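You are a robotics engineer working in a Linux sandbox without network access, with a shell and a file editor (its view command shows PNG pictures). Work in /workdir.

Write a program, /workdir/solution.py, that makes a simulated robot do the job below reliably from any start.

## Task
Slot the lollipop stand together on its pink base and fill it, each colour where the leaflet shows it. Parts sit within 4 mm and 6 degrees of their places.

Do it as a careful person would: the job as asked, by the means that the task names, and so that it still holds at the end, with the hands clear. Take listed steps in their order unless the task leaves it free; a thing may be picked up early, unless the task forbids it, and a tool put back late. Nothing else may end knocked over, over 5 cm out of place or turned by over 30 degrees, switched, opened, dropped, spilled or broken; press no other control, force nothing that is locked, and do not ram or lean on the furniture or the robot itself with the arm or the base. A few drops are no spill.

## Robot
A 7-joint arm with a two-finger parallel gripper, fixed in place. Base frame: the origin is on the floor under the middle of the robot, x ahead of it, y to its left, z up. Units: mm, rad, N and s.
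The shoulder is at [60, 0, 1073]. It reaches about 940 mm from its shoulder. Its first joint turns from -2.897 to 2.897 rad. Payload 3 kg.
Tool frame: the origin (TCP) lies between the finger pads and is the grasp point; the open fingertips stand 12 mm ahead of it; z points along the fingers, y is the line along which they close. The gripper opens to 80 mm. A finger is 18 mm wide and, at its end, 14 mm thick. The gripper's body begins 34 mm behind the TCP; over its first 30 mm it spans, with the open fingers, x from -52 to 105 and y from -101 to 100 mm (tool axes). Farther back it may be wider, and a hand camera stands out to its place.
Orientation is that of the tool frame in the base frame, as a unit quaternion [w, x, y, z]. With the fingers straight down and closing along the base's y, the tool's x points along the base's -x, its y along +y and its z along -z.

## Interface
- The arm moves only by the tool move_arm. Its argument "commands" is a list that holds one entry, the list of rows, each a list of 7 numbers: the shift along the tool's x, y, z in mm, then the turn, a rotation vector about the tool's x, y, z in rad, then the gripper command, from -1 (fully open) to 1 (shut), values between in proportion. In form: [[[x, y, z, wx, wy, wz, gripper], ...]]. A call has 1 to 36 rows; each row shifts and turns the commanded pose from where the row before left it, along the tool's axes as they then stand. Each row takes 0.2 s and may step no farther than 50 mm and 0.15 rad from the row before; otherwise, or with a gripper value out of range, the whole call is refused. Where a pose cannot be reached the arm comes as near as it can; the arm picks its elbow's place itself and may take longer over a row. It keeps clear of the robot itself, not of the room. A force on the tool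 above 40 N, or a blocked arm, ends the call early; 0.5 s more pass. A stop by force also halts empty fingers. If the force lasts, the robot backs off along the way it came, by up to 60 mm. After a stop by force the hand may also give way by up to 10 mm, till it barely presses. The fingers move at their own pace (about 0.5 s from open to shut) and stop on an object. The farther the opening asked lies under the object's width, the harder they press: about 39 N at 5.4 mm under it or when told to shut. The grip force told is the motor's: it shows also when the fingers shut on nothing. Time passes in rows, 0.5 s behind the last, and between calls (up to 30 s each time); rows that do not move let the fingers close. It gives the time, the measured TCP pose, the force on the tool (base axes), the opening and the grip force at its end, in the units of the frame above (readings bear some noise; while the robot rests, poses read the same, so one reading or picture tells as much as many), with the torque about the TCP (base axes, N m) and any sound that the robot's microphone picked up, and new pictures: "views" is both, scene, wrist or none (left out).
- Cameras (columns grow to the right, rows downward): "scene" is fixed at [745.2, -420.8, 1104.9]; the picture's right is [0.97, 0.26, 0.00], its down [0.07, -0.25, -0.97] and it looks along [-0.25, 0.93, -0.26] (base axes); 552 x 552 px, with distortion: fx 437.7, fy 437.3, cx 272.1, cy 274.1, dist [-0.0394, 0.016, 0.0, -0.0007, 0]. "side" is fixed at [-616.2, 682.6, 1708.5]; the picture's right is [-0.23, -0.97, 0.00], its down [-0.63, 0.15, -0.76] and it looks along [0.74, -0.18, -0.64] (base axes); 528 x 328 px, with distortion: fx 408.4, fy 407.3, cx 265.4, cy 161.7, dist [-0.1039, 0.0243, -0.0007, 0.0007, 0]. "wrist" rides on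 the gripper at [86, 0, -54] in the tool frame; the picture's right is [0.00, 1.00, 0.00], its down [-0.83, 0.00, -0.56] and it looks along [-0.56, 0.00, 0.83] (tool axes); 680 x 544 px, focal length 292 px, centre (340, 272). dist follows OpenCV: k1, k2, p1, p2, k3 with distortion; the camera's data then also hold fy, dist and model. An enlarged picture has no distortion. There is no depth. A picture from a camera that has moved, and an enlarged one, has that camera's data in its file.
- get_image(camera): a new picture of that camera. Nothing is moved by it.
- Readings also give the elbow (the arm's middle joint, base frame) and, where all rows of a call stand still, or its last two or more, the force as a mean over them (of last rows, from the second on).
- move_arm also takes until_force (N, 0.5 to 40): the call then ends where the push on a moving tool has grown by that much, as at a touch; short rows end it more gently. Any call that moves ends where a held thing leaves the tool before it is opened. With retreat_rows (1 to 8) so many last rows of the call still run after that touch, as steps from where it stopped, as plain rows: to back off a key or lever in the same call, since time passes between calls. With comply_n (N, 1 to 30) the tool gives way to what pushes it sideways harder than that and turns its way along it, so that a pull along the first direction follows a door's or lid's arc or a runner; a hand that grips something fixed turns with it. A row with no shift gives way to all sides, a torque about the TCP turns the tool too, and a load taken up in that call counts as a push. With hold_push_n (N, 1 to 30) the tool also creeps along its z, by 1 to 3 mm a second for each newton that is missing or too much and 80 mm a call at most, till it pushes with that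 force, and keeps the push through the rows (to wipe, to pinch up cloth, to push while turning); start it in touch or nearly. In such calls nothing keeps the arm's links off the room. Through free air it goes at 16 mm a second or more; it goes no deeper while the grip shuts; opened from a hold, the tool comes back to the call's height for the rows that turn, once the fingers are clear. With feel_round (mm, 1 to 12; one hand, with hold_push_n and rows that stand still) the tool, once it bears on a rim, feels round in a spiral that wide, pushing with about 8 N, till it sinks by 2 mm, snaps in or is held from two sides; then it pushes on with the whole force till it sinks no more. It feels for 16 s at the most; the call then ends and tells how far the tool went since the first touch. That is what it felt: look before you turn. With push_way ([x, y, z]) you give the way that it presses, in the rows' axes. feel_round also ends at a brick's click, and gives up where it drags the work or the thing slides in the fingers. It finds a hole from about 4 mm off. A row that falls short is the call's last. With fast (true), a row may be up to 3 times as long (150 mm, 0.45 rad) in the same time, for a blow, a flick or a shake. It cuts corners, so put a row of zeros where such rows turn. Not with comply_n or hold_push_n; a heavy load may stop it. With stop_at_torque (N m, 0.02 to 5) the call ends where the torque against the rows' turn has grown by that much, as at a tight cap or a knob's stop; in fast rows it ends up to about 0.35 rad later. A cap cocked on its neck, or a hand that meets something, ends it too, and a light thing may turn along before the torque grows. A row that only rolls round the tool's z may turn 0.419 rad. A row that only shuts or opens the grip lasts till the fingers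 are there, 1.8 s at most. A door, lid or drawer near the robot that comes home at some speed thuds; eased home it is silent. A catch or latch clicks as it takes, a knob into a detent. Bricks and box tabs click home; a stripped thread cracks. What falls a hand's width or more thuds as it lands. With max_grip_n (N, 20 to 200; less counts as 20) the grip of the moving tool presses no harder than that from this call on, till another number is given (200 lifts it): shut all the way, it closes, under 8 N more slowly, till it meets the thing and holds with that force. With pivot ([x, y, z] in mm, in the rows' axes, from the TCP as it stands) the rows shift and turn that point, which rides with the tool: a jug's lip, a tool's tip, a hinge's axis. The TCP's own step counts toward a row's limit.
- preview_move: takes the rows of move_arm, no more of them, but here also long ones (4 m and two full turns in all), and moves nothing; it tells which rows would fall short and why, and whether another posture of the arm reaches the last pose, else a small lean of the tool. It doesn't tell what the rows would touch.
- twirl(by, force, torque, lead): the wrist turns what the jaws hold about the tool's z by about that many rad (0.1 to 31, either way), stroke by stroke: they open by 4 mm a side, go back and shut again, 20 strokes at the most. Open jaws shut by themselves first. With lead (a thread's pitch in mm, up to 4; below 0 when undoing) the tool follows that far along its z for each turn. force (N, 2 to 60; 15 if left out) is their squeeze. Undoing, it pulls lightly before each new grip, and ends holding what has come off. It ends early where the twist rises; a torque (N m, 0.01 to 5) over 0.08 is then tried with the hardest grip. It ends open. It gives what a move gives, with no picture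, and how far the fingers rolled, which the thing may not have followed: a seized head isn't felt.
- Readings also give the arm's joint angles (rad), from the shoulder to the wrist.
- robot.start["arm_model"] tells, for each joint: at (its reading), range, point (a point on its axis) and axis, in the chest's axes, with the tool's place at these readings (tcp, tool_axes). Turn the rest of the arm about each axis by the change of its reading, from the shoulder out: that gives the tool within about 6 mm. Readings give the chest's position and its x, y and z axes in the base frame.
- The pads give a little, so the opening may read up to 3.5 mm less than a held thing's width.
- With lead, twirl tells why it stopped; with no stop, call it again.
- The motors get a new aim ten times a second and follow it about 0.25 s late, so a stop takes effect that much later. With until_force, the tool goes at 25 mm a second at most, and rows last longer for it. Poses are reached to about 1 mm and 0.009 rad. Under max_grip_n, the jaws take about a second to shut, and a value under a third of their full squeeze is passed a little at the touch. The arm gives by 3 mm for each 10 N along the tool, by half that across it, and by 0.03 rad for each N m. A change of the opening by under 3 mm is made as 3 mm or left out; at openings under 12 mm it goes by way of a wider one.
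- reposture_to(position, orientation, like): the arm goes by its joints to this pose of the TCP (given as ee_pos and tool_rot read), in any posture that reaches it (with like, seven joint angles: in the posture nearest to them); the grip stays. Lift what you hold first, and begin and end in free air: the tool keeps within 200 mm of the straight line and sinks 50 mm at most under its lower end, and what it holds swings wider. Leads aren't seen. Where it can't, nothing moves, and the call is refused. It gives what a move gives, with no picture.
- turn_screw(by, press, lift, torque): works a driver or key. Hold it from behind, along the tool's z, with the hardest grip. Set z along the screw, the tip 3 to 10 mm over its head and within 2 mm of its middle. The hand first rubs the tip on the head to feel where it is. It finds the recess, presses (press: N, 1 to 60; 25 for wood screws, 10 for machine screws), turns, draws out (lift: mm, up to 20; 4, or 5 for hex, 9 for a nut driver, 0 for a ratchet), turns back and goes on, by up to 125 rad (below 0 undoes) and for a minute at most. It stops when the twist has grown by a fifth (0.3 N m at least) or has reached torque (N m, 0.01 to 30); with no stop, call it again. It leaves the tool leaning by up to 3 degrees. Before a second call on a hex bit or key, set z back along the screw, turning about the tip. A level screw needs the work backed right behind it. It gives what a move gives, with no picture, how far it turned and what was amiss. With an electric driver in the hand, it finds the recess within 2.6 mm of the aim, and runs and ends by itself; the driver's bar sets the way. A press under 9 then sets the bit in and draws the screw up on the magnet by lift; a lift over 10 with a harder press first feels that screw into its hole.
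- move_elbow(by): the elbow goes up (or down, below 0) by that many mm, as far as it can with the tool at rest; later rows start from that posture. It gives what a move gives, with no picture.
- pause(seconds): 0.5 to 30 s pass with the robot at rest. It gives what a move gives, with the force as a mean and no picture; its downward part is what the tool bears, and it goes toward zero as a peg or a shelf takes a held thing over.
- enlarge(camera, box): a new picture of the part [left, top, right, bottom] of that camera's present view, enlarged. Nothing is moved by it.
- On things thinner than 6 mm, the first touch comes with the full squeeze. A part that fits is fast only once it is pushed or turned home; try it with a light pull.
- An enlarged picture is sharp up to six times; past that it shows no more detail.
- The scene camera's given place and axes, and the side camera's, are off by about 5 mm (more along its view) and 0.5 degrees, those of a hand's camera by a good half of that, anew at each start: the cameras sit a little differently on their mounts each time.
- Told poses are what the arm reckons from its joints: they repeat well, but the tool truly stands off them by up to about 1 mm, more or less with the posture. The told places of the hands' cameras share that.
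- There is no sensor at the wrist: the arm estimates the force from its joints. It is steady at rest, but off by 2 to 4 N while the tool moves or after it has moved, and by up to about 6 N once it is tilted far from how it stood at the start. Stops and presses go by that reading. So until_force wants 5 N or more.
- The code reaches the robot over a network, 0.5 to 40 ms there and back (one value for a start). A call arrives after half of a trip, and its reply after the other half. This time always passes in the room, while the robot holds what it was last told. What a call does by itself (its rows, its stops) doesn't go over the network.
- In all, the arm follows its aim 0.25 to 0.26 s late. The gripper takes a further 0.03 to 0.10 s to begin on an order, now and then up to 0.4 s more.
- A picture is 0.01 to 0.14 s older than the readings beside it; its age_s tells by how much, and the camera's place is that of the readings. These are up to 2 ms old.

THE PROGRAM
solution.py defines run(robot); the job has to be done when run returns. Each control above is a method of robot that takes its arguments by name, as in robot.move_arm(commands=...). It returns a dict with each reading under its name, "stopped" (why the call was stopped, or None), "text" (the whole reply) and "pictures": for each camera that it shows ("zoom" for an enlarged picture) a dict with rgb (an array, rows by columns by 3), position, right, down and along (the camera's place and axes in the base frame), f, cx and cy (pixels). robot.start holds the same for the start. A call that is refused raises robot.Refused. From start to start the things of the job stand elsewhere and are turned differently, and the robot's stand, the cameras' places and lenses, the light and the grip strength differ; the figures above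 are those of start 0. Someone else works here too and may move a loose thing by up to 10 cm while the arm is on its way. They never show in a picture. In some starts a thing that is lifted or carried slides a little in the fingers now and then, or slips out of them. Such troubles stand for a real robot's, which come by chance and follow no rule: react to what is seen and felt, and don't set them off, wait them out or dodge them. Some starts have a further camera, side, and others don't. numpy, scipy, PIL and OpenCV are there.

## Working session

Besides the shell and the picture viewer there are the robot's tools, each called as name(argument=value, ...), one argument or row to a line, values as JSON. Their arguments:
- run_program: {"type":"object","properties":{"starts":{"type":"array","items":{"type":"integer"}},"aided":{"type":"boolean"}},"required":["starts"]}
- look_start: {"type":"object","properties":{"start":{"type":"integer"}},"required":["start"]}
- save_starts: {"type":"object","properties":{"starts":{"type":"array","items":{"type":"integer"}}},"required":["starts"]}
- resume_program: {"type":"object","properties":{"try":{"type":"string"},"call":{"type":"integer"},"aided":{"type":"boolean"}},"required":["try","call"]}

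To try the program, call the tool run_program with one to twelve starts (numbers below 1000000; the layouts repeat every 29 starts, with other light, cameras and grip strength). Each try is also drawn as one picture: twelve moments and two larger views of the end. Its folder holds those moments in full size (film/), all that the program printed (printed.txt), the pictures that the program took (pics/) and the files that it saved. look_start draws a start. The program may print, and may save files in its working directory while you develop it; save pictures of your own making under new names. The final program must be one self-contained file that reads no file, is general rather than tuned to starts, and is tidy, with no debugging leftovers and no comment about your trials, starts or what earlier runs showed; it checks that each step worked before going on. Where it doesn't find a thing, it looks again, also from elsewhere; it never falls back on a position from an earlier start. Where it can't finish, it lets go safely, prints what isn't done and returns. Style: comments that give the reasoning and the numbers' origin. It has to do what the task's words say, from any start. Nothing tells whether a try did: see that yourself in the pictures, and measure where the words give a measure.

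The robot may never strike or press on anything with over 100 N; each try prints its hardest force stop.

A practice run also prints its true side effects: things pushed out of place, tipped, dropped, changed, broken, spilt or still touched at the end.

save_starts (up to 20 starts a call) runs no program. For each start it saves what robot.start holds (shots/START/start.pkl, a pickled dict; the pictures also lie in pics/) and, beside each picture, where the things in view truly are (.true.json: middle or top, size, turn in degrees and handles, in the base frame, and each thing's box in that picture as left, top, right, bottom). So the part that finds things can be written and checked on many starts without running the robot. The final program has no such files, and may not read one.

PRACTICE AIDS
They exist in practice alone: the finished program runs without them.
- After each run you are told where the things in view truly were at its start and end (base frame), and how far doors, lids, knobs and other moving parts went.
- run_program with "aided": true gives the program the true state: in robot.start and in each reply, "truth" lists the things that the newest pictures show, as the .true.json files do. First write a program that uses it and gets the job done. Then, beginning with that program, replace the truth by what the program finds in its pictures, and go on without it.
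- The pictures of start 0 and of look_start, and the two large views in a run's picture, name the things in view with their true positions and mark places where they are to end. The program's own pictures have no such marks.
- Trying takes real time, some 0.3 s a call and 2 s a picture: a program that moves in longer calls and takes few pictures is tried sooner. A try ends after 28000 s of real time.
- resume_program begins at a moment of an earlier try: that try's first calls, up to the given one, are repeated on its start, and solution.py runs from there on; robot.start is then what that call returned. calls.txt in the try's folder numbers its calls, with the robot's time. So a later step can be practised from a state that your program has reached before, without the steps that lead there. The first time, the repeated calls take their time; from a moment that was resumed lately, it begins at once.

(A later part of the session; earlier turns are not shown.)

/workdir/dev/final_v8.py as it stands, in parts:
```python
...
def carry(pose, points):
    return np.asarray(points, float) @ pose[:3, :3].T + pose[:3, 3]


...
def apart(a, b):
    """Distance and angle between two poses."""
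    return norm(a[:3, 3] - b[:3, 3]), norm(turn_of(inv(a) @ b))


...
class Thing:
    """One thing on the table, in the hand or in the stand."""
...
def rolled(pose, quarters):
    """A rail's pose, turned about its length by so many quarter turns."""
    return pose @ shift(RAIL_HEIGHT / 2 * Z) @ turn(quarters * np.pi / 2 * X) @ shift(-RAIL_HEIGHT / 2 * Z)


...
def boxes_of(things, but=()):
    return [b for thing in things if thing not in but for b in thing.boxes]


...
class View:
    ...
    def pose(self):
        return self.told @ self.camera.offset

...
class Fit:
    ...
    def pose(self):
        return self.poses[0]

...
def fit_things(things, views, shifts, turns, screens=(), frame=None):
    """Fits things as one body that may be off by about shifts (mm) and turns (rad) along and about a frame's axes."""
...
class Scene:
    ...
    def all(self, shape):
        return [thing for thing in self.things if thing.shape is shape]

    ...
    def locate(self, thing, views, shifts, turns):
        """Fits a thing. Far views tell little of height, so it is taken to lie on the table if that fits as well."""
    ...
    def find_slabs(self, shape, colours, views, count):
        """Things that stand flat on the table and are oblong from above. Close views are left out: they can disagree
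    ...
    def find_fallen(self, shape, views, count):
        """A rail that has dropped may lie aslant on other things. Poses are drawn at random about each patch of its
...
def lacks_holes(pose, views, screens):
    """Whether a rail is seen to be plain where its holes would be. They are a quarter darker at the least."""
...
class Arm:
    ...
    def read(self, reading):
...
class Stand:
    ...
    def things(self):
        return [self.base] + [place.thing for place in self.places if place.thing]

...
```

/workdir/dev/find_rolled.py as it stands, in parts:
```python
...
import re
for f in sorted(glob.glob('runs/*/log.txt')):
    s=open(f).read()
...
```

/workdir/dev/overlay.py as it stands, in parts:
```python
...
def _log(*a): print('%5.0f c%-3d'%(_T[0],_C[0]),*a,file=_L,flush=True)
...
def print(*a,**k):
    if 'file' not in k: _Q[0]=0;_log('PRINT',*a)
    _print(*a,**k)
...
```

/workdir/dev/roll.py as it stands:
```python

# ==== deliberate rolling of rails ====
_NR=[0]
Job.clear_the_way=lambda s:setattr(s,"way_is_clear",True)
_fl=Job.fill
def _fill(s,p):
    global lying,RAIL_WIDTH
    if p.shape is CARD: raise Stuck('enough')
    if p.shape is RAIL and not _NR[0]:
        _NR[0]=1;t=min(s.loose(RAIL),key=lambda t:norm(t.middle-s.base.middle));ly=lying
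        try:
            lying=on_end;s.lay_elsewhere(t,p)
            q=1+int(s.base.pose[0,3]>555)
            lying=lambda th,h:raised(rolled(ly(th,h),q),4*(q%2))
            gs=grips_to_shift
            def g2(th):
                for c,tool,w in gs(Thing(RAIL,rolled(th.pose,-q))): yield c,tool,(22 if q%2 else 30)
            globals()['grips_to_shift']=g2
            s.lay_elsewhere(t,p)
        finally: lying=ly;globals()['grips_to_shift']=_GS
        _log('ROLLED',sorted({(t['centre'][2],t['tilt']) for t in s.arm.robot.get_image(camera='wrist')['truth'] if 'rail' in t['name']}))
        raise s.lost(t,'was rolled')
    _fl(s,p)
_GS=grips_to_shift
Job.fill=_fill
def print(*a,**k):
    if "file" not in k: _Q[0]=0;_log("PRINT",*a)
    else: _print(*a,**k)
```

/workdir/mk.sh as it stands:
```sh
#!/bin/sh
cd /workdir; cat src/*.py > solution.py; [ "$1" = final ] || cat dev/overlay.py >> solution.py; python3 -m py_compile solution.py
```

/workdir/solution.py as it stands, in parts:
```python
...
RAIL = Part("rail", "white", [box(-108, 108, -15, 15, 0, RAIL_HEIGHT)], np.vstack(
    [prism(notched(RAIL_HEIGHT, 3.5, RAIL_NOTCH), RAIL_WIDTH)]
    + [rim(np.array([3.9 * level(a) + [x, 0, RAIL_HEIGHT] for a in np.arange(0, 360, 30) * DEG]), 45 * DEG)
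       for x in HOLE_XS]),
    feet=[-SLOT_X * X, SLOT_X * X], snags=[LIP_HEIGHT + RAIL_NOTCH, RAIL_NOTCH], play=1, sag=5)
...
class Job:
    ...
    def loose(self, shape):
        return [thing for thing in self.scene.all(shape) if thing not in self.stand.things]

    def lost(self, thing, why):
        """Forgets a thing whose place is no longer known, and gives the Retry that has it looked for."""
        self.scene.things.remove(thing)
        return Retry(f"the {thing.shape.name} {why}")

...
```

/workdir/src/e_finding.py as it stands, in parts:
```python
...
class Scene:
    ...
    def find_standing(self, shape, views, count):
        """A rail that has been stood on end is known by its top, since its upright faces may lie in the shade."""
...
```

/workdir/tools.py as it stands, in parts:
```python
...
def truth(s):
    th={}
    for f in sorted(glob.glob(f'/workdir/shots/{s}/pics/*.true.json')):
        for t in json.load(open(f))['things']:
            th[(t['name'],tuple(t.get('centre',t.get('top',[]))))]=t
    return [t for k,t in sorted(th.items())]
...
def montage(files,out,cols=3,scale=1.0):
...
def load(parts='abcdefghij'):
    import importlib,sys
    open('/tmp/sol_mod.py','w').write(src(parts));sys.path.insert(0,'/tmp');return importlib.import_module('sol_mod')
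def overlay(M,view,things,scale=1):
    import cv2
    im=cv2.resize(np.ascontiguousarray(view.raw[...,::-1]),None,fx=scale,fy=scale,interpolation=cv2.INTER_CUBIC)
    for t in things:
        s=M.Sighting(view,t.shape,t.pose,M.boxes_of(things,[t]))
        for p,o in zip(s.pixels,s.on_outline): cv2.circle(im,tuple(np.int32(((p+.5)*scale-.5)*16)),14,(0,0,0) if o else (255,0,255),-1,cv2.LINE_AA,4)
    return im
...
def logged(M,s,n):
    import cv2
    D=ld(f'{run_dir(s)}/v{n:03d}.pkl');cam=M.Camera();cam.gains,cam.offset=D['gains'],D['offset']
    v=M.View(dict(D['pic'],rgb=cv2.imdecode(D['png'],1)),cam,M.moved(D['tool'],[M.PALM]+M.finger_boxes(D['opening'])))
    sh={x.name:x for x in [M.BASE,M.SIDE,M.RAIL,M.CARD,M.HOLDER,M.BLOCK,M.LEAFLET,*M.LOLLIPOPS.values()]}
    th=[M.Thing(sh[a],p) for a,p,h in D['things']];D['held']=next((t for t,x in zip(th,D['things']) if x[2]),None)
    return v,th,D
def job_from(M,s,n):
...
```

```bash
cd /workdir && cat > dev/t_roll.py <<'E'
import sys,os,re,time,shutil,importlib;sys.path.insert(0,'/workdir')
from tools import *
np.set_printoptions(precision=1,suppress=True,linewidth=200)
M=load();shutil.copy('dev/final_v8.py','/tmp/old_mod.py');O=importlib.import_module('old_mod')
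mode=sys.argv[1]
for f in sorted(glob.glob('runs/*/log.txt')):
    s=f.split('/')[1];log=open(f).read()
    if int(s[:3])<27: continue
    try:
      if mode=='find':
        for ns in re.findall(r'rail (?:has slipped out|was rolled|was dropped)\n(?:.*\n){1,6}?.*stand v \[([\d, ]+)\]',log):
            ns=eval('['+ns+']');out=[]
            tr=[t for n in ns for t in logged(M,s,n)[2]['truth'] if 'rail' in t['name']]
            for K in (O,M):
                j,v,D=job_from(K,s,ns[-1]);V=[logged(K,s,n)[0] for n in ns];k=len(j.scene.things);t0=time.process_time()
                j.scene.find_slabs(K.RAIL,['white'],V,2)
                if K is M: j.scene.find_standing(K.RAIL,V,2)
                j.scene.find_fallen(K.RAIL,V,2)
                o='-'
                for t in j.scene.things[k:]:
                    c=K.carry(t.pose,11*K.Z);x=min(tr,key=lambda x:K.norm(c-x['centre'])) if tr else dict(centre=c,tilt=-1)
                    o='err %.0f tilt %.0f/%d z %s'%(K.norm(c-x['centre']),np.arccos(t.pose[2,2])/K.DEG,x['tilt'],t.pose[:3,2])
                out.append(o+' %.0fs'%(time.process_time()-t0))
            print(s,' | '.join(out),flush=True)
      else:
        for n in sorted({int(n) for n in re.findall(r'fit rail 1 v \[(\d+)\]',log)}):
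            j,v,D=job_from(M,s,n)
            for t in j.scene.all(M.RAIL):
                if t.pose[2,2]<.7 and M.norm(t.middle-D['tool'][:3,3])<150:
                    f=j.scene.locate(t,[v],(2.5, 2.5, 0.7), (0.015, 0.015, 0.04));sc=M.boxes_of(j.scene.things,[t])
                    fs=[M.fit_things([M.Thing(M.RAIL,M.rolled(t.pose,k))],[v],4,.05,sc) for k in range(4)]
                    print(s,n,'stand' if abs(t.pose[2,0])>.8 else 'lying','turned %.0f'%(M.apart(f.pose,t.pose)[1]/M.DEG),['%.2f+%.2f%s'%(g.support,g.closeness,'L'*int(M.lacks_holes(g.pose,[v],sc))) for g in fs],flush=True)
    except Exception as e: print(s,'ERR',repr(e)[:80])
E
(OMP_NUM_THREADS=1 timeout 560 python3 dev/t_roll.py find > /tmp/r_find.txt 2>&1 &  sleep 3; OMP_NUM_THREADS=1 timeout 550 python3 dev/t_roll.py near > /tmp/r_near.txt 2>&1; wait); cat /tmp/r_find.txt /tmp/r_near.txt
```

```text
027_start1 err 3 tilt 0/0 z [-0. -0.  1.] 1s | err 3 tilt 0/0 z [-0. -0.  1.] 1s
027_start22 err 1 tilt 0/0 z [ 0. -0.  1.] 1s | err 1 tilt 0/0 z [ 0. -0.  1.] 1s
027_start6 err 1 tilt 0/0 z [-0. -0.  1.] 2s | err 1 tilt 0/0 z [-0. -0.  1.] 1s
033_start45 err 1 tilt 0/0 z [0. 0. 1.] 1s | err 1 tilt 0/0 z [0. 0. 1.] 1s
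033_start45 err 1 tilt 0/0 z [0. 0. 1.] 2s | err 1 tilt 0/0 z [0. 0. 1.] 2s
034_start104 err 1 tilt 0/0 z [0. 0. 1.] 1s | err 1 tilt 0/0 z [0. 0. 1.] 1s
034_start104 err 2 tilt 0/0 z [-0. -0.  1.] 1s | err 2 tilt 0/0 z [-0. -0.  1.] 1s
034_start80 err 1 tilt 0/0 z [-0.  0.  1.] 1s | err 1 tilt 0/0 z [-0.  0.  1.] 2s
035_start10 err 1 tilt 0/0 z [-0. -0.  1.] 2s | err 1 tilt 0/0 z [-0. -0.  1.] 2s
035_start10 err 1 tilt 178/180 z [ 0.  0. -1.] 2s | err 1 tilt 178/180 z [ 0.  0. -1.] 2s
035_start10 err 1 tilt 9/9 z [0.1 0.1 1. ] 15s | err 1 tilt 9/9 z [0.1 0.1 1. ] 23s
035_start14 err 13 tilt 0/9 z [-0. -0.  1.] 1s | err 13 tilt 0/9 z [-0. -0.  1.] 2s
035_start14 err 0 tilt 12/12 z [-0.1 -0.1  1. ] 19s | err 0 tilt 12/12 z [-0.2 -0.1  1. ] 28s
035_start14 err 1 tilt 14/12 z [-0.1 -0.2  1. ] 13s | err 1 tilt 14/12 z [-0.1 -0.2  1. ] 21s
035_start18 err 1 tilt 0/0 z [-0. -0.  1.] 1s | err 1 tilt 0/0 z [-0. -0.  1.] 1s
035_start18 err 2 tilt 0/0 z [-0.  0.  1.] 1s | err 2 tilt 0/0 z [-0.  0.  1.] 1s
035_start20 err 1 tilt 2/0 z [-0.  0.  1.] 17s | err 1 tilt 2/0 z [-0.  0.  1.] 24s
035_start20 err 3 tilt 1/0 z [0. 0. 1.] 11s | err 3 tilt 1/0 z [0. 0. 1.] 16s
035_start3 err 2 tilt 8/0 z [-0.1 -0.1  1. ] 15s | err 2 tilt 8/0 z [-0.1 -0.1  1. ] 24s
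035_start3 err 2 tilt 0/0 z [0. 0. 1.] 1s | err 2 tilt 0/0 z [0. 0. 1.] 1s
035_start3 err 2 tilt 41/38 z [ 0.4 -0.5  0.8] 13s | err 2 tilt 41/38 z [ 0.4 -0.5  0.8] 22s
035_start7 err 2 tilt 13/12 z [-0.1 -0.2  1. ] 15s | err 2 tilt 13/12 z [-0.1 -0.2  1. ] 24s
035_start7 err 2 tilt 8/8 z [-0.1 -0.1  1. ] 19s | err 3 tilt 14/12 z [-0.2 -0.1  1. ] 25s
035_start7 err 2 tilt 13/15 z [-0.1 -0.2  1. ] 15s | err 2 tilt 13/15 z [-0.1 -0.2  1. ] 27s
036_start10 err 1 tilt 9/8 z [0.1 0.1 1. ] 19s | err 1 tilt 9/8 z [0.1 0.1 1. ] 26s
036_start10 err 1 tilt 0/0 z [-0. -0.  1.] 1s | err 1 tilt 0/0 z [-0. -0.  1.] 1s
036_start10 err 1 tilt 177/180 z [-0. -0. -1.] 16s | err 1 tilt 177/180 z [-0. -0. -1.] 23s
036_start10 err 1 tilt 180/180 z [-0. -0. -1.] 2s | err 1 tilt 180/180 z [-0. -0. -1.] 3s
036_start20 err 2 tilt 85/90 z [-0.7 -0.7  0.1] 2s | err 2 tilt 84/90 z [-0.7 -0.7  0.1] 2s
036_start20 err 1 tilt 0/0 z [ 0. -0.  1.] 1s | err 1 tilt 0/0 z [ 0. -0.  1.] 1s
039_start3 40 lying turned 179 ['0.62+0.64', '0.15+0.37', '0.72+0.77', '0.10+0.26L']
039_start3 41 lying turned 180 ['0.19+0.63', '0.03+0.30', '0.94+0.78', '0.05+0.21L']
039_start3 45 lying turned 175 ['0.42+0.74', '0.15+0.41', '0.87+0.88', '0.25+0.21L']
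039_start3 46 lying turned 0 ['0.39+0.63', '0.02+0.51', '0.88+0.71', '0.11+0.20L']
039_start3 52 lying turned 175 ['0.01+0.69', '0.02+0.37', '0.77+0.87', '0.07+0.24L']
039_start3 56 lying turned 0 ['0.79+0.83', '0.07+0.24L', '0.59+0.68', '0.13+0.36']
039_start3 57 lying turned 0 ['0.69+0.75', '0.08+0.23L', '0.11+0.56', '0.05+0.45']
039_start3 63 lying turned 0 ['0.84+0.86', '0.02+0.34', '0.41+0.63', '0.04+0.24L']
039_start3 64 lying turned 0 ['0.94+0.80', '0.08+0.42', '0.28+0.59', '0.08+0.24L']
039_start3 70 lying turned 3 ['0.87+0.82', '0.00+0.24L', '0.01+0.65', '0.07+0.38']
039_start3 71 lying turned 3 ['1.00+0.88', '0.13+0.36L', '0.01+0.70', '0.04+0.47']
039_start3 77 lying turned 4 ['0.83+0.80', '0.04+0.22L', '0.04+0.64', '0.02+0.32']
039_start3 78 lying turned 2 ['0.13+0.63', '0.02+0.33L', '0.00+0.55', '0.05+0.50']
039_start3 85 lying turned 91 ['0.04+0.36', '0.81+0.80', '0.06+0.24L', '0.12+0.73']
039_start3 89 lying turned 4 ['0.98+0.84', '0.01+0.24L', '0.07+0.65', '0.04+0.38']
039_start3 90 lying turned 2 ['0.29+0.75', '0.00+0.22L', '0.01+0.71', '0.03+0.45']
039_start3 96 lying turned 0 ['0.89+0.84', '0.20+0.24L', '0.02+0.70', '0.07+0.36']
039_start3 97 lying turned 0 ['0.94+0.78', '0.03+0.25L', '0.00+0.62', '0.02+0.32']
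039_start3 103 lying turned 0 ['0.88+0.87', '0.15+0.24L', '0.01+0.68', '0.05+0.37']
039_start3 104 lying turned 1 ['0.97+0.79', '0.07+0.24L', '0.00+0.57', '0.02+0.32']
042_start10 29 stand turned 0 ['0.94+0.74', '0.03+0.31', '0.67+0.74', '0.09+0.20L']
042_start10 30 stand turned 0 ['0.85+0.63', '0.09+0.49', '0.63+0.59', '0.12+0.27L']
042_start10 42 lying turned 0 ['0.96+0.80', '0.04+0.40', '0.09+0.41L', '0.05+0.45']
042_start10 43 lying turned 0 ['0.65+0.67', '0.06+0.50', '0.16+0.40L', '0.05+0.52']
042_start10 46 stand turned 0 ['0.95+0.46', '0.11+0.19', '0.48+0.28', '0.11+0.18']
042_start10 47 stand turned 0 ['0.96+0.42', '0.34+0.33', '0.51+0.26', '0.02+0.23']
042_start18 30 stand turned 0 ['0.85+0.34', '0.17+0.20', '0.46+0.25L', '0.12+0.18']
042_start18 31 stand turned 0 ['0.90+0.36', '0.34+0.22', '0.35+0.24L', '0.19+0.20']
042_start18 44 lying turned 1 ['0.88+0.67', '0.10+0.43', '0.34+0.38L', '0.09+0.37']
042_start18 45 lying turned 1 ['0.52+0.58', '0.10+0.43', '0.05+0.33L', '0.04+0.25']
042_start18 48 stand turned 1 ['1.00+0.46', '0.15+0.25', '0.48+0.32', '0.14+0.24']
042_start18 49 stand turned 0 ['1.00+0.47', '0.02+0.28', '0.38+0.34', '0.38+0.41']
042_start20 33 stand turned 4 ['0.83+0.71', '0.08+0.34', '0.46+0.62', '0.08+0.37L']
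042_start20 34 stand turned 5 ['0.79+0.70', '0.04+0.45', '0.57+0.59', '0.06+0.22L']
042_start20 47 lying turned 2 ['0.96+0.77', '0.21+0.24L', '0.01+0.75', '0.03+0.34']
042_start20 48 lying turned 0 ['0.83+0.64', '0.03+0.23L', '0.00+0.67', '0.05+0.47']
042_start20 51 stand turned 2 ['1.00+0.47', '0.14+0.36', '0.36+0.36', '0.25+0.36']
042_start20 52 stand turned 1 ['1.00+0.41', '0.11+0.24', '0.39+0.31', '0.13+0.26']
042_start3 29 stand turned 0 ['0.84+0.47', '0.06+0.30', '0.09+0.24L', '0.07+0.32']
042_start3 30 stand turned 0 ['0.65+0.37', '0.06+0.26', '0.04+0.19L', '0.02+0.27']
042_start3 42 lying turned 1 ['0.93+0.59', '0.63+0.27', '0.45+0.33L', '0.49+0.29L']
```

```bash
cd /workdir && cat > dev/roll2.py <<'E'

# ==== deliberate errors in the model of a rolled rail ====
_DONE=set();_fl2=Job.fill
def _fill2(s,p):
    for t in s.loose(RAIL) if _NR[0] and len(s.loose(RAIL))==1 else ():
        state='stand' if abs(t.pose[2,0])>.8 else 'lying' if t.pose[2,2]<.7 else ''
        if state and state not in _DONE and t.pose[2,2]>-.7:
            _DONE.add(state);t.pose=rolled(t.pose,2);_log('FLIPPED MODEL',state)
        elif state=='stand' and 'forgot' not in _DONE:
            _DONE.add('forgot');raise s.lost(t,'was forgotten')
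    _fl2(s,p)
Job.fill=_fill2
E
./mk.sh && cat dev/roll.py dev/roll2.py >> solution.py && python3 -m py_compile solution.py && sed -i 's/if int(s\[:3\])<27: continue/if int(s[:3])<int(sys.argv[2]): continue/' dev/t_roll.py && (OMP_NUM_THREADS=1 nohup python3 dev/t_roll.py find 37 > /tmp/r_find2.txt 2>&1 &)
```

```text
(no output)
```

run_program(
  starts=[3,10,18,20],
  aided=true,
)

```text
start 3: the program ran to its end; ended at 331 s after 192 calls; force stops 0; side effects: none; picture: runs/072_start3/film.png
truly, at the start (base frame, mm): stand base middle [578.0, 456.0, 752.0], turned -44.0 degrees; stepped side middle [333.0, 643.0, 833.0], turned -13.0 degrees; stepped side middle [421.0, 668.0, 833.0], turned 167.0 degrees; drilled rail middle [221.0, 539.0, 751.0], turned 130.0 degrees; drilled rail middle [502.0, 335.0, 751.0], turned -41.0 degrees; header card middle [362.0, 591.0, 792.0], turned -13.0 degrees; red lollipop middle [671.0, 142.0, 748.0], turned 43.0 degrees; yellow lollipop middle [485.0, 247.0, 749.0], turned 17.0 degrees; green lollipop middle [867.0, 148.0, 748.0], turned 134.0 degrees; green lollipop middle [847.0, 233.0, 748.0], turned 173.0 degrees; red lollipop middle [588.0, 157.0, 748.0], turned 41.0 degrees; yellow lollipop middle [729.0, 370.0, 748.0], turned -74.0 degrees; panel holder middle [372.0, 634.0, 753.0], turned -13.0 degrees
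truly, at the end (base frame, mm):

start 10: the program ran to its end; ended at 576 s after 336 calls; force stops 0; side effects: none; picture: runs/072_start10/film.png
truly, at the start (base frame, mm): stand base middle [452.0, 605.0, 752.0], turned 46.0 degrees; stepped side middle [122.0, 717.0, 833.0], turned -48.0 degrees; stepped side middle [208.0, 687.0, 833.0], turned 132.0 degrees; drilled rail middle [-13.0, 645.0, 751.0], turned 148.0 degrees; drilled rail middle [279.0, 384.0, 751.0], turned -13.0 degrees; header card middle [116.0, 658.0, 792.0], turned -48.0 degrees; red lollipop middle [601.0, 108.0, 748.0], turned 117.0 degrees; yellow lollipop middle [457.0, 371.0, 748.0], turned -71.0 degrees; green lollipop middle [634.0, 324.0, 748.0], turned -179.0 degrees; green lollipop middle [459.0, 412.0, 748.0], turned -42.0 degrees; red lollipop middle [744.0, 222.0, 748.0], turned -175.0 degrees; yellow lollipop middle [410.0, 199.0, 748.0], turned -100.0 degrees; drilled block middle [536.0, 273.0, 754.0], turned -51.0 degrees
truly, at the end (base frame, mm): stand base middle [452.0, 605.0, 752.0], turned 46.0 degrees; stepped side middle [387.0, 539.0, 837.0], turned 135.0 degrees; stepped side middle [516.0, 670.0, 837.0], turned 136.0 degrees; drilled rail middle [482.0, 576.0, 796.0], turned -135.0 degrees; drilled rail middle [447.0, 609.0, 841.0], turned -135.0 degrees; header card middle [116.0, 657.0, 792.0], turned -48.0 degrees; red lollipop middle [601.0, 108.0, 748.0], turned 117.0 degrees; yellow lollipop middle [606.0, 447.0, 749.0], turned 170.0 degrees; green lollipop middle [634.0, 324.0, 748.0], turned -179.0 degrees; green lollipop middle [453.0, 447.0, 749.0], turned 109.0 degrees; red lollipop middle [744.0, 222.0, 748.0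], turned -175.0 degrees; yellow lollipop middle [397.0, 174.0, 749.0], turned -145.0 degrees; panel holder middle [148.0, 687.0, 753.0], turned -48.0 degrees; drilled block middle [536.0, 273.0, 754.0], turned -51.0 degrees; leaflet middle [791.0, 434.0, 873.0], turned -52.0 degrees

start 18: the program ran to its end; ended at 574 s after 335 calls; force stops 0; side effects: none; picture: runs/072_start18/film.png
truly, at the start (base frame, mm): stand base middle [561.0, 358.0, 752.0], turned 90.0 degrees; stepped side middle [579.0, 665.0, 833.0], turned -89.0 degrees; stepped side middle [625.0, 586.0, 833.0], turned 91.0 degrees; drilled rail middle [424.0, 629.0, 751.0], turned 86.0 degrees; drilled rail middle [423.0, 389.0, 751.0], turned -87.0 degrees; header card middle [536.0, 623.0, 792.0], turned -89.0 degrees; red lollipop middle [724.0, -67.0, 748.0], turned 140.0 degrees; yellow lollipop middle [748.0, 201.0, 748.0], turned 30.0 degrees; green lollipop middle [430.0, 2.0, 748.0], turned 5.0 degrees; green lollipop middle [396.0, 224.0, 748.0], turned -33.0 degrees; red lollipop middle [468.0, 97.0, 748.0], turned -177.0 degrees; yellow lollipop middle [491.0, 209.0, 748.0], turned -64.0 degrees; drilled block middle [560.0, 100.0, 754.0], turned -90.0 degrees; panel holder middle [580.0, 625.0, 753.0], turned -89.0 degrees
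truly, at the end (base frame, mm): stand base middle [561.0, 358.0, 752.0], turned 90.0 degrees; stepped side middle [561.0, 451.0, 837.0], turned 0.0 degrees; stepped side middle [562.0, 267.0, 837.0], turned 0.0 degrees; drilled rail middle [519.0, 359.0, 796.0], turned 91.0 degrees; drilled rail middle [568.0, 359.0, 841.0], turned -90.0 degrees; header card middle [536.0, 623.0, 792.0], turned -89.0 degrees; red lollipop middle [724.0, -67.0, 748.0], turned 140.0 degrees; yellow lollipop middle [748.0, 201.0, 748.0], turned 30.0 degrees; green lollipop middle [430.0, 2.0, 748.0], turned 5.0 degrees; green lollipop middle [396.0, 224.0, 748.0], turned -33.0 degrees; red lollipop middle [468.0, 97.0, 748.0], turned -177.0 degrees; yellow lollipop middle [491.0, 209.0, 748.0], turned -64.0 degrees; drilled block middle [560.0, 100.0, 754.0], turned -90.0 degrees; panel holder middle [580.0, 625.0, 753.0], turned -89.0 degrees; leaflet middle [930.0, 137.0, 873.0], turned -86.0 degrees

start 20: the program ran to its end; ended at 814 s after 406 calls; force stops 0; side effects: lolly rail on the floor; picture: runs/072_start20/film.png
truly, at the start (base frame, mm): stand base middle [548.0, 440.0, 752.0], turned -51.0 degrees; stepped side middle [312.0, 680.0, 833.0], turned -29.0 degrees; stepped side middle [403.0, 680.0, 833.0], turned 151.0 degrees; drilled rail middle [197.0, 620.0, 751.0], turned -52.0 degrees; drilled rail middle [397.0, 377.0, 751.0], turned 139.0 degrees; header card middle [326.0, 622.0, 792.0], turned -29.0 degrees; red lollipop middle [865.0, 148.0, 748.0], turned -44.0 degrees; yellow lollipop middle [781.0, 436.0, 749.0], turned -128.0 degrees; green lollipop middle [830.0, 270.0, 748.0], turned 143.0 degrees; green lollipop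 middle [522.0, 225.0, 748.0], turned -167.0 degrees; red lollipop middle [691.0, 74.0, 748.0], turned -43.0 degrees; yellow lollipop middle [608.0, 158.0, 748.0], turned -87.0 degrees; panel holder middle [347.0, 661.0, 753.0], turned -29.0 degrees
truly, at the end (base frame, mm): stand base middle [548.0, 440.0, 752.0], turned -51.0 degrees; stepped side middle [491.0, 512.0, 837.0], turned 39.0 degrees; stepped side middle [606.0, 369.0, 837.0], turned 39.0 degrees; drilled rail middle [516.0, 414.0, 796.0], turned 129.0 degrees; drilled rail middle [-102.0, 483.0, 11.0], turned 159.0 degrees; header card middle [326.0, 622.0, 792.0], turned -29.0 degrees; red lollipop middle [865.0, 148.0, 748.0], turned -44.0 degrees; yellow lollipop middle [781.0, 436.0, 749.0], turned -128.0 degrees; green lollipop middle [830.0, 270.0, 748.0], turned 143.0 degrees; green lollipop middle [522.0, 225.0, 748.0], turned -167.0 degrees; red lollipop middle [691.0, 74.0, 748.0], turned -43.0 degrees; yellow lollipop middle [608.0, 158.0, 748.0], turned -87.0 degrees; leaflet middle [953.0, 499.0, 873.0], turned -55.0 degrees; drilled block middle [714.0, 219.0, 754.0], turned -45.0 degrees
```

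```bash
cd /workdir; cp dev/final_v8.py solution.py; cat /tmp/r_find2.txt; for s in 3 10 18 20; do echo == $s; grep -E "PRINT|TAKE rail|LAY rail|laid|ROLLED|FLIPPED|SEAT.*rail|Error|found" runs/072_start$s/log.txt | cut -c1-150; done; tail -20 runs/072_start3/log.txt | cut -c1-220
```

```text
039_start10 err 1 tilt 0/0 z [0. 0. 1.] 2s | err 1 tilt 0/0 z [0. 0. 1.] 1s
039_start10 err 2 tilt 0/0 z [ 0. -0.  1.] 2s | err 2 tilt 0/0 z [ 0. -0.  1.] 2s
039_start18 err 1 tilt 0/0 z [-0. -0.  1.] 1s | err 1 tilt 0/0 z [-0. -0.  1.] 1s
039_start20 err 2 tilt 11/9 z [-0.2 -0.1  1. ] 13s | err 2 tilt 11/9 z [-0.2 -0.1  1. ] 19s
039_start20 err 1 tilt 8/9 z [-0.1 -0.1  1. ] 18s | err 1 tilt 8/9 z [-0.1 -0.1  1. ] 27s
039_start3 err 2 tilt 89/90 z [0.5 0.9 0. ] 2s | err 2 tilt 91/90 z [-0.5 -0.9 -0. ] 2s
042_start10 - 13s | - 18s
042_start18 err 0 tilt 178/180 z [-0.  0. -1.] 1s | err 0 tilt 178/180 z [-0.  0. -1.] 2s
042_start20 err 1 tilt 87/90 z [-0.7 -0.7  0. ] 1s | err 1 tilt 88/90 z [-0.7 -0.7  0. ] 2s
042_start3 err 45 tilt 178/179 z [ 0.  0. -1.] 2s | err 45 tilt 178/179 z [ 0.  0. -1.] 3s
043_start80 err 1 tilt 0/0 z [0. 0. 1.] 1s | err 1 tilt 0/0 z [0. 0. 1.] 2s
045_start1014 err 1 tilt 0/0 z [-0. -0.  1.] 2s | err 1 tilt 0/0 z [-0. -0.  1.] 2s
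045_start1014 err 1 tilt 0/0 z [-0. -0.  1.] 1s | err 1 tilt 0/0 z [-0. -0.  1.] 2s
== 3
   33 c25  found 15 missing [] cpu 35
  134 c79  LAY rail
  134 c79  TAKE rail [503.8 333.6 740.9] cost 1.7 gap 44 rise 45 z [  0.   0. -10.] cpu 45
  174 c101 laid True
  174 c101 LAY rail
  174 c101 TAKE rail [424.3 364.4 848.5] cost 1.8 gap 44 rise 45 z [ 6.9 -6.9 -2.1] cpu 48
  223 c125 laid True
  223 c126 ROLLED []
  223 c126 PRINT Trying again: the rail was rolled
  242 c139 found 15 missing [] cpu 59
  242 c139 TAKE rail [222.7 538.6 740.7] cost 1.4 gap 44 rise 45 z [-1.3  1.6 -9.8] cpu 60
  262 c149 SEAT front rail
  290 c168 LAY rail
  290 c168 laid False
  290 c168 PRINT Trying again: the rail cannot be reached
  308 c180 found 15 missing [] cpu 65
  308 c180 LAY rail
  308 c180 laid False
  308 c180 PRINT Trying again: the rail cannot be reached
  331 c192 found 15 missing [] cpu 70
  331 c192 LAY rail
  331 c192 laid False
  331 c192 PRINT Not finished: the rail cannot be reached
  331 c192 PRINT The back rail is not in place.
  331 c192 PRINT The header card is not in place.
  331 c192 PRINT The yellow lollipop in the back rail is not in place.
  331 c192 PRINT The red lollipop in the back rail is not in place.
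  331 c192 PRINT The green lollipop in the back rail is not in place.
  331 c192 PRINT The green lollipop in the front rail is not in place.
  331 c192 PRINT The yellow lollipop in the front rail is not in place.
  331 c192 PRINT The red lollipop in the front rail is not in place.
  331 c192 PRINT t 331.3 calls 192 pics 46 cpu 71
== 10
   34 c26  found 15 missing [] cpu 36
  137 c79  LAY rail
  137 c79  TAKE rail [278.8 385.3 740.1] cost 1.5 gap 44 rise 45 z [-2.   0.5 -9.8] cpu 45
  173 c101 laid True
  173 c101 LAY rail
  173 c101 TAKE rail [272.8 368.  846.7] cost 3.6 gap 36 rise 45 z [ 6.9  6.9 -2.1] cpu 51
  208 c120 PRINT Trying again: the rail has slid in the fingers
  235 c135 found 15 missing [] cpu 55
  235 c135 TAKE rail [273.4 367.  846.5] cost 1.2 gap 44 rise 45 z [ 7.  -7.1  0. ] cpu 55
  254 c147 SEAT front rail
  256 c148 PRINT Trying again: the rail has slipped out
  274 c159 found 15 missing [] cpu 63
  274 c159 TAKE rail [-13.3 645.9 740.4] cost 2.9 gap 44 rise 45 z [ 1.8 -1.1 -9.8] cpu 63
  299 c171 SEAT front rail
  330 c190 FLIPPED MODEL lying
  330 c190 LAY rail
  330 c190 TAKE rail [363.8 295.2 754.9] cost 1.3 gap 36 rise 45 z [ -0.1  -0.  -10. ] cpu 65
  342 c197 PRINT Trying again: the rail is not where it was
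  359 c209 found 15 missing [] cpu 68
  359 c209 LAY rail
  359 c209 TAKE rail [385.1 305.2 754.8] cost 1.3 gap 36 rise 45 z [  0.6   0.3 -10. ] cpu 70
  399 c229 laid True
  399 c229 FLIPPED MODEL stand
  399 c229 TAKE rail [361.1 322.8 846.8] cost 1.3 gap 44 rise 45 z [ 0. 10.  0.] cpu 75
  410 c236 PRINT Trying again: the rail is not where it was
  430 c248 found 15 missing [] cpu 77
  430 c248 PRINT Trying again: the rail was forgotten
  453 c262 found 14 missing ['card'] cpu 84
  478 c273 found 14 missing ['card'] cpu 84
  496 c285 found 15 missing [] cpu 85
  496 c285 LAY rail
  496 c285 TAKE rail [362.  298.8 847.9] cost 2.9 gap 44 rise 45 z [ 1.1 -9.1 -4.1] cpu 86
  538 c308 laid True
  538 c308 TAKE rail [272.8 368.4 741.3] cost 0.8 gap 44 rise 45 z [ -0.   0. -10.] cpu 90
  553 c320 SEAT back rail
  576 c336 PRINT Not finished: enough
  576 c336 PRINT The header card is not in place.
  576 c336 PRINT The yellow lollipop in the back rail is not in place.
  576 c336 PRINT The red lollipop in the back rail is not in place.
  576 c336 PRINT The green lollipop in the back rail is not in place.
  576 c336 PRINT The green lollipop in the front rail is not in place.
  576 c336 PRINT The yellow lollipop in the front rail is not in place.
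  576 c336 PRINT The red lollipop in the front rail is not in place.
  576 c336 PRINT t 575.5 calls 336 pics 77 cpu 92
== 18
   33 c25  found 15 missing [] cpu 34
  170 c100 LAY rail
  170 c100 TAKE rail [423.2 390.  741.3] cost 1.6 gap 44 rise 45 z [  0.   0. -10.] cpu 43
  209 c123 laid True
  209 c123 LAY rail
  209 c123 TAKE rail [425.  364.7 848.5] cost 3.1 gap 44 rise 45 z [-9.1  0.  -4. ] cpu 47
  265 c153 laid True
  265 c154 ROLLED []
  265 c154 PRINT Trying again: the rail was rolled
  286 c168 found 15 missing [] cpu 55
  286 c168 TAKE rail [423.6 629.9 741.5] cost 1.6 gap 44 rise 45 z [ -0.   0. -10.] cpu 55
  312 c182 SEAT front rail
  334 c199 LAY rail
  334 c199 TAKE rail [ 514.1 -122.1  762.9] cost 1.4 gap 44 rise 45 z [ -0.2   0.2 -10. ] cpu 58
  372 c219 laid True
  372 c219 FLIPPED MODEL stand
  372 c219 TAKE rail [ 529.5 -105.8  849. ] cost 1.1 gap 44 rise 45 z [ 7.1  7.1 -0. ] cpu 59
  375 c223 PRINT Trying again: the rail is not where it was
  392 c234 found 14 missing ['card'] cpu 62
  413 c246 found 15 missing [] cpu 62
  413 c246 PRINT Trying again: the rail was forgotten
  432 c258 found 14 missing ['leaflet'] cpu 68
  458 c270 found 14 missing ['leaflet'] cpu 70
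  478 c282 found 14 missing ['leaflet'] cpu 71
  501 c294 found 15 missing [] cpu 73
  501 c294 FLIPPED MODEL lying
  501 c294 LAY rail
  501 c294 laid False
  501 c294 PRINT Trying again: the rail cannot be reached
  522 c306 found 15 missing [] cpu 83
  522 c306 TAKE rail [ 513.4 -120.9  848.3] cost 1.1 gap 44 rise 45 z [-7.2 -7.  -0. ] cpu 83
  548 c317 SEAT back rail
  574 c335 PRINT Not finished: enough
  574 c335 PRINT The header card is not in place.
  574 c335 PRINT The green lollipop in the back rail is not in place.
  574 c335 PRINT The red lollipop in the back rail is not in place.
  574 c335 PRINT The yellow lollipop in the back rail is not in place.
  574 c335 PRINT The red lollipop in the front rail is not in place.
  574 c335 PRINT The yellow lollipop in the front rail is not in place.
  574 c335 PRINT The green lollipop in the front rail is not in place.
  574 c335 PRINT t 574.4 calls 335 pics 75 cpu 85
== 20
   32 c25  found 15 missing [] cpu 31
  137 c82  LAY rail
  137 c82  TAKE rail [396.8 377.9 741.6] cost 1.7 gap 44 rise 45 z [-1.6  1.4 -9.8] cpu 39
  159 c97  PRINT Trying again: the rail has slipped out
  180 c110 found 14 missing ['rail'] cpu 46
  206 c121 found 14 missing ['rail'] cpu 51
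  228 c133 found 14 missing ['rail'] cpu 55
  254 c145 found 14 missing ['rail'] cpu 62
  278 c157 found 14 missing ['rail'] cpu 69
  306 c170 found 14 missing ['rail'] cpu 88
  347 c183 found 14 missing ['rail'] cpu 106
  347 c183 TAKE rail [196.  620.7 741.6] cost 3.6 gap 44 rise 45 z [  0.  -0. -10.] cpu 106
  387 c197 SEAT front rail
  415 c216 PRINT Trying again: the rail cannot be found
  441 c232 found 14 missing ['rail'] cpu 112
  468 c245 found 14 missing ['rail'] cpu 118
  494 c258 found 14 missing ['rail'] cpu 125
  526 c273 found 14 missing ['rail'] cpu 132
  550 c284 found 14 missing ['rail'] cpu 141
  578 c297 found 14 missing ['rail'] cpu 150
  612 c312 found 14 missing ['rail'] cpu 157
  612 c312 PRINT Trying again: the rail cannot be found
  640 c325 found 14 missing ['rail'] cpu 163
  669 c339 found 14 missing ['rail'] cpu 168
  694 c352 found 14 missing ['rail'] cpu 176
  727 c367 found 14 missing ['rail'] cpu 184
  752 c378 found 14 missing ['rail'] cpu 193
  780 c391 found 14 missing ['rail'] cpu 202
  814 c406 found 14 missing ['rail'] cpu 207
  814 c406 PRINT Not finished: the rail cannot be found
  814 c406 PRINT The back rail is not in place.
  814 c406 PRINT The header card is not in place.
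  814 c406 PRINT The green lollipop in the back rail is not in place.
  814 c406 PRINT The yellow lollipop in the back rail is not in place.
  814 c406 PRINT The red lollipop in the back rail is not in place.
  814 c406 PRINT The red lollipop in the front rail is not in place.
  814 c406 PRINT The green lollipop in the front rail is not in place.
  814 c406 PRINT The yellow lollipop in the front rail is not in place.
  814 c406 PRINT t 814.4 calls 406 pics 95 cpu 207
  331 c192     fit yellow 1 v [44, 45, 46] sup 0.98 col 0.94 n 152 d [ 0.1 -0.4 -0.4] [ 0.1 -0.5 -0.2] err [ 1.6 -2.2  1.5] 81
  331 c192     fit green  1 v [44, 45, 46] sup 0.88 col 0.99 n 162 d [-0.5 -0.1  0.8] [ 0.1  0.1 -0.6] err [ 0.9 -2.2  2.6] 81
  331 c192     fit green  1 v [44, 45, 46] sup 0.85 col 0.99 n 144 d [ 0.3 -0.4 -0.1] [-0.4  0.4  0.1] err [ 1.2 -2.1  1.6] 81
  331 c192     fit yellow 1 v [44, 45, 46] sup 0.97 col 1.00 n 210 d [0.1 0.1 0.9] [ 0.3 -0.  -0.1] err [ 1.2 -2.1  1.7] 81
  331 c192     fit rail 1 v [44, 45, 46] sup 0.28 col 0.01 n 929 d [-0.3  1.6  0.2] [-0.4 -1.3  2.7] err [ 94.8 102.2  44.4] 180
  331 c192   NOT SITTING back rail
  331 c192 found 15 missing [] cpu 70
  331 c192 LAY rail
  331 c192 laid False
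  331 c192 PRINT Not finished: the rail cannot be reached
  331 c192 PRINT The back rail is not in place.
  331 c192 PRINT The header card is not in place.
  331 c192 PRINT The yellow lollipop in the back rail is not in place.
  331 c192 PRINT The red lollipop in the back rail is not in place.
  331 c192 PRINT The green lollipop in the back rail is not in place.
  331 c192 PRINT The green lollipop in the front rail is not in place.
  331 c192 PRINT The yellow lollipop in the front rail is not in place.
  331 c192 PRINT The red lollipop in the front rail is not in place.
  331 c192 END [('ste', 0), ('ste', 0), ('dri', 180), ('hea', 0)]
  331 c192 PRINT t 331.3 calls 192 pics 46 cpu 71
```

```bash
cd /workdir; cmp solution.py dev/final_v8.py && echo "solution is v8"; awk '$1>=137 && $1<=160' runs/072_start20/log.txt | cut -c1-200; echo; awk '$1>=173 && $1<=257' runs/072_start10/log.txt | grep -v "fit [a-qs-z]\|fit red" | cut -c1-200; echo; awk '$1>=413 && $1<=523' runs/072_start18/log.txt | grep -E "rail|found" | cut -c1-200
cat > /tmp/v1.py <<'E'
import sys;sys.path.insert(0,'/workdir')
from tools import *
M=load();np.set_printoptions(precision=1,suppress=True)
ims=[]
for s,n in (('072_start3',46),('072_start3',45),('072_start20',26),('072_start20',27),('072_start18',65),('072_start18',66)):
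    v,th,D=logged(M,s,n);ims.append(overlay(M,v,[t for t in th if t.shape is M.RAIL]))
    print(s,n,[(t.middle,t.pose[:3,2]) for t in th if t.shape is M.RAIL],[(t['centre'],t['tilt']) for t in D['truth'] if 'rail' in t['name']])
montage(ims,'v/m.png',3,.7)
E
python3 /tmp/v1.py
```

```text
solution is v8
  137 c82      stand v [22] share 0.99 n 969 d [ 0.8 -0.7 -0.1] l[-0.5 -0.  -0. ]t0 r[-0.1 -0.2 -0. ]t0
  137 c82      fit side 1 v [22] sup 0.97 col 0.97 n 413 d [-0.1 -0.  -0. ] [-0.   0.1  0.1] err [ 0.  -0.3  2.1] 0
  137 c82  LAY rail
  137 c82  TAKE rail [396.8 377.9 741.6] cost 1.7 gap 44 rise 45 z [-1.6  1.4 -9.8] cpu 39
  148 c89      fit rail 1 v [23] sup 1.00 col 1.00 n 191 d [ 0.  -0.8 -0.6] [ 0.1 -0.   0.1] err [-0.2  0.1  1.1] 0
  150 c91      fit rail 1 v [24] sup 1.00 col 0.98 n 189 d [ 0.2 -0.1  0.2] [ 0.2 -0.  -0. ] err [ 0.  -0.   1.3] 0
  155 c95      held rail v 25 sup 1.00 first 1.00/1 slid [-0.2  1.2 -0.1] [0.3 0.1 0.2] err [-0.2 -0.5  1.3] 0 op 29.9
  159 c97     ! move_arm stopped in row 8: the held thing left the tool {} [0.3, -0.7, -0.4] 0.0
  159 c97  PRINT Trying again: the rail has slipped out
  159 c97  LOOK AGAIN
  160 c98     ! move_arm  {'heard': 'thud, thud'} [0.3, -0.7, -0.4] 80.0

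  173 c101 laid True
  173 c101 LAY rail
  173 c101 TAKE rail [272.8 368.  846.7] cost 3.6 gap 36 rise 45 z [ 6.9  6.9 -2.1] cpu 51
  189 c108     fit rail 1 v [27] sup 0.78 col 0.92 n 97 d [-0.2  1.7  0.7] [-0.9 -0.9  1. ] err [-2.1  1.4 -0.6] 90
  189 c108     fit rail 1 v [27] sup 0.06 col 1.00 n 135 d [17.1 18.7 -8.6] [-0.8  0.8 -0.2] err [14.9 20.2 -9.2] 90
  189 c108     fit rail 1 v [27] sup 0.57 col 0.94 n 124 d [ 0.2 -1.6  2.8] [-0.1  0.1 -5.7] err [-1.9 -0.2  2.2] 90
  189 c108     fit rail 1 v [27] sup 0.09 col 0.79 n 152 d [ 2.1 -2.8 -0.2] [-1.5  1.1 -0.7] err [-0.  -1.4 -0.8] 90
  192 c110     fit rail 1 v [28] sup 0.94 col 0.68 n 91 d [ 2.2 -1.9 -0.3] [ 0.7  1.1 -1.5] err [ 1.  -0.5 -0.9] 90
  192 c110     fit rail 1 v [28] sup 0.31 col 0.83 n 129 d [ 8.1  8.6 -1. ] [-0.   0.  -0.7] err [ 9.1  8.1 -1.9] 90
  192 c110     fit rail 1 v [28] sup 0.45 col 0.72 n 90 d [-0.1  0.1 -0.5] [ 0.1 -0.   0.7] err [ 0.9 -0.3 -1.3] 90
  192 c110     fit rail 1 v [28] sup 0.11 col 0.90 n 149 d [ 8.1  8.6 -3.7] [ 0.  -0.  -0.5] err [ 9.1  8.1 -4.6] 90
  197 c114     held rail v 29 sup 0.95 first 0.36/48 slid [-27.4  -0.3   2.8] [ 0.7 -2.1  0. ] err [ 0.1 -0.2 -1.3] 90 op 21.9
  202 c116    ! move_arm stopped in row 9: TOUCH {} [0.7, -1.8, 1.5] 21.9
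  203 c117 RELEASE [ 0.7 -1.   0.8]
  208 c120 PRINT Trying again: the rail has slid in the fingers
  208 c120 LOOK AGAIN
  235 c135     stand v [30, 31, 32] share 0.96 n 3041 d [-0.4 -0.2  0.2] l[-0.1  0.1  0. ]t0 r[-0.3 -0.1 -0. ]t0
  235 c135     fit rail 1 v [30, 31, 32] sup 0.84 col 0.85 n 876 d [-1.7 -0.2  1.6] [ 0.2 -0.1 -1.7] err [0.1 0.6 0.1] 90
  235 c135     fit rail 1 v [30, 31, 32] sup 1.00 col 0.88 n 737 d [ 0.3 -0.2  0.3] [ 0.8 -0.6  0. ] err [0.1 0.7 0.6] 0
  235 c135 found 15 missing [] cpu 55
  235 c135 TAKE rail [273.4 367.  846.5] cost 1.2 gap 44 rise 45 z [ 7.  -7.1  0. ] cpu 55
  246 c141     fit rail 1 v [33] sup 1.00 col 0.63 n 241 d [-1.8 -1.4  0.4] [ 0.1  0.  -1.3] err [-0.1 -0.6 -1.1] 90
  246 c141     fit rail 1 v [33] sup 0.22 col 0.62 n 219 d [-3.2 -1.1  0.3] [0.3 0.1 0.5] err [-3.3 -1.6 -0.8] 90
  246 c141     fit rail 1 v [33] sup 0.36 col 0.60 n 255 d [ 0.7 -0.7  0. ] [-0.2 -0.2  0.2] err [ 0.6 -1.3 -1.1] 90
  246 c141     fit rail 1 v [33] sup 0.15 col 0.59 n 220 d [-5.3 -1.4  0.3] [ 0.2  0.2 -6.6] err [-5.4 -2.  -0.8] 90
  249 c143     fit rail 1 v [34] sup 1.00 col 0.64 n 226 d [-0.1  0.  -0.2] [ 0.1  0.1 -0.2] err [-0.2 -0.6 -1.3] 90
  249 c143     fit rail 1 v [34] sup 0.16 col 0.74 n 159 d [-1.  -4.6 -0.2] [ 0.6  0.4 -1. ] err [-1.2 -5.2 -1.4] 90
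  249 c143     fit rail 1 v [34] sup 0.12 col 0.67 n 211 d [ 0.5 -0.5 -0. ] [-0.2 -0.2  0.2] err [ 0.3 -1.  -1.3] 90
  249 c143     fit rail 1 v [34] sup 0.02 col 0.68 n 149 d [-0.4  4.1  0.4] [0.6 0.9 1.9] err [-0.7  3.5 -0.9] 90
  254 c147     held rail v 35 sup 0.76 first 0.76/1 slid [0.1 0.8 0.1] [-0.   0.1  0.1] err [-0.4 -1.2 -1.8] 90 op 29.7
  254 c147 SEAT front rail
  256 c148    ! move_arm stopped in row 9: the held thing left the tool {'heard': 'thud, thud'} [-0.8, -0.7, 4.7] 0.0
  256 c148 PRINT Trying again: the rail has slipped out
  256 c148 LOOK AGAIN

  413 c246 found 15 missing [] cpu 62
  413 c246 PRINT Trying again: the rail was forgotten
  432 c258     fit rail 1 v [54, 55, 56] sup 0.38 col 0.00 n 423 d [-0.1 -0.   1.4] [-0.8  0.5  0.6] err [48.5  0.3 47.5] 0
  432 c258   NOT SITTING back rail
  432 c258 found 14 missing ['leaflet'] cpu 68
  458 c270 found 14 missing ['leaflet'] cpu 70
  478 c282 found 14 missing ['leaflet'] cpu 71
  501 c294 found 15 missing [] cpu 73
  501 c294 LAY rail
  501 c294 PRINT Trying again: the rail cannot be reached
  522 c306     fit rail 1 v [66, 67, 68] sup 0.41 col 0.00 n 69 d [ 1.6 -0.8 -1. ] [ 2.6 -0.3 -1.1] err [49.7  0.  45.3] 0
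  522 c306   NOT SITTING back rail
  522 c306 found 15 missing [] cpu 83
  522 c306 TAKE rail [ 513.4 -120.9  848.3] cost 1.1 gap 44 rise 45 z [-7.2 -7.  -0. ] cpu 83
072_start3 46 [(array([550.7, 425.3, 796.6]), array([-0.,  0.,  1.]))] [([221.0, 539.0, 751.0], 0), ([489.0, 359.0, 797.0], 180)]
072_start3 45 [(array([550.7, 425.3, 796.6]), array([-0.,  0.,  1.]))] [([221.0, 539.0, 751.0], 0), ([489.0, 359.0, 797.0], 180)]
072_start20 26 [(array([196. , 620.7, 752.6]), array([-0.,  0.,  1.]))] [([197.0, 620.0, 751.0], 0), ([-102.0, 483.0, 11.0], 0)]
072_start20 27 [(array([196. , 620.7, 752.6]), array([-0.,  0.,  1.]))] [([197.0, 620.0, 751.0], 0), ([-102.0, 483.0, 11.0], 0)]
072_start18 65 [(array([519.6, 359.5, 797.1]), array([-0., -0.,  1.])), (array([850.3,  29.1, 759.7]), array([1. , 0.1, 0.2]))] [([519.0, 359.0, 796.0], 0), ([521.0, -114.0, 848.0], 90)]
072_start18 66 [(array([519.6, 359.5, 797.1]), array([-0., -0.,  1.]))] [([519.0, 359.0, 796.0], 0), ([521.0, -114.0, 848.0], 90)]
```

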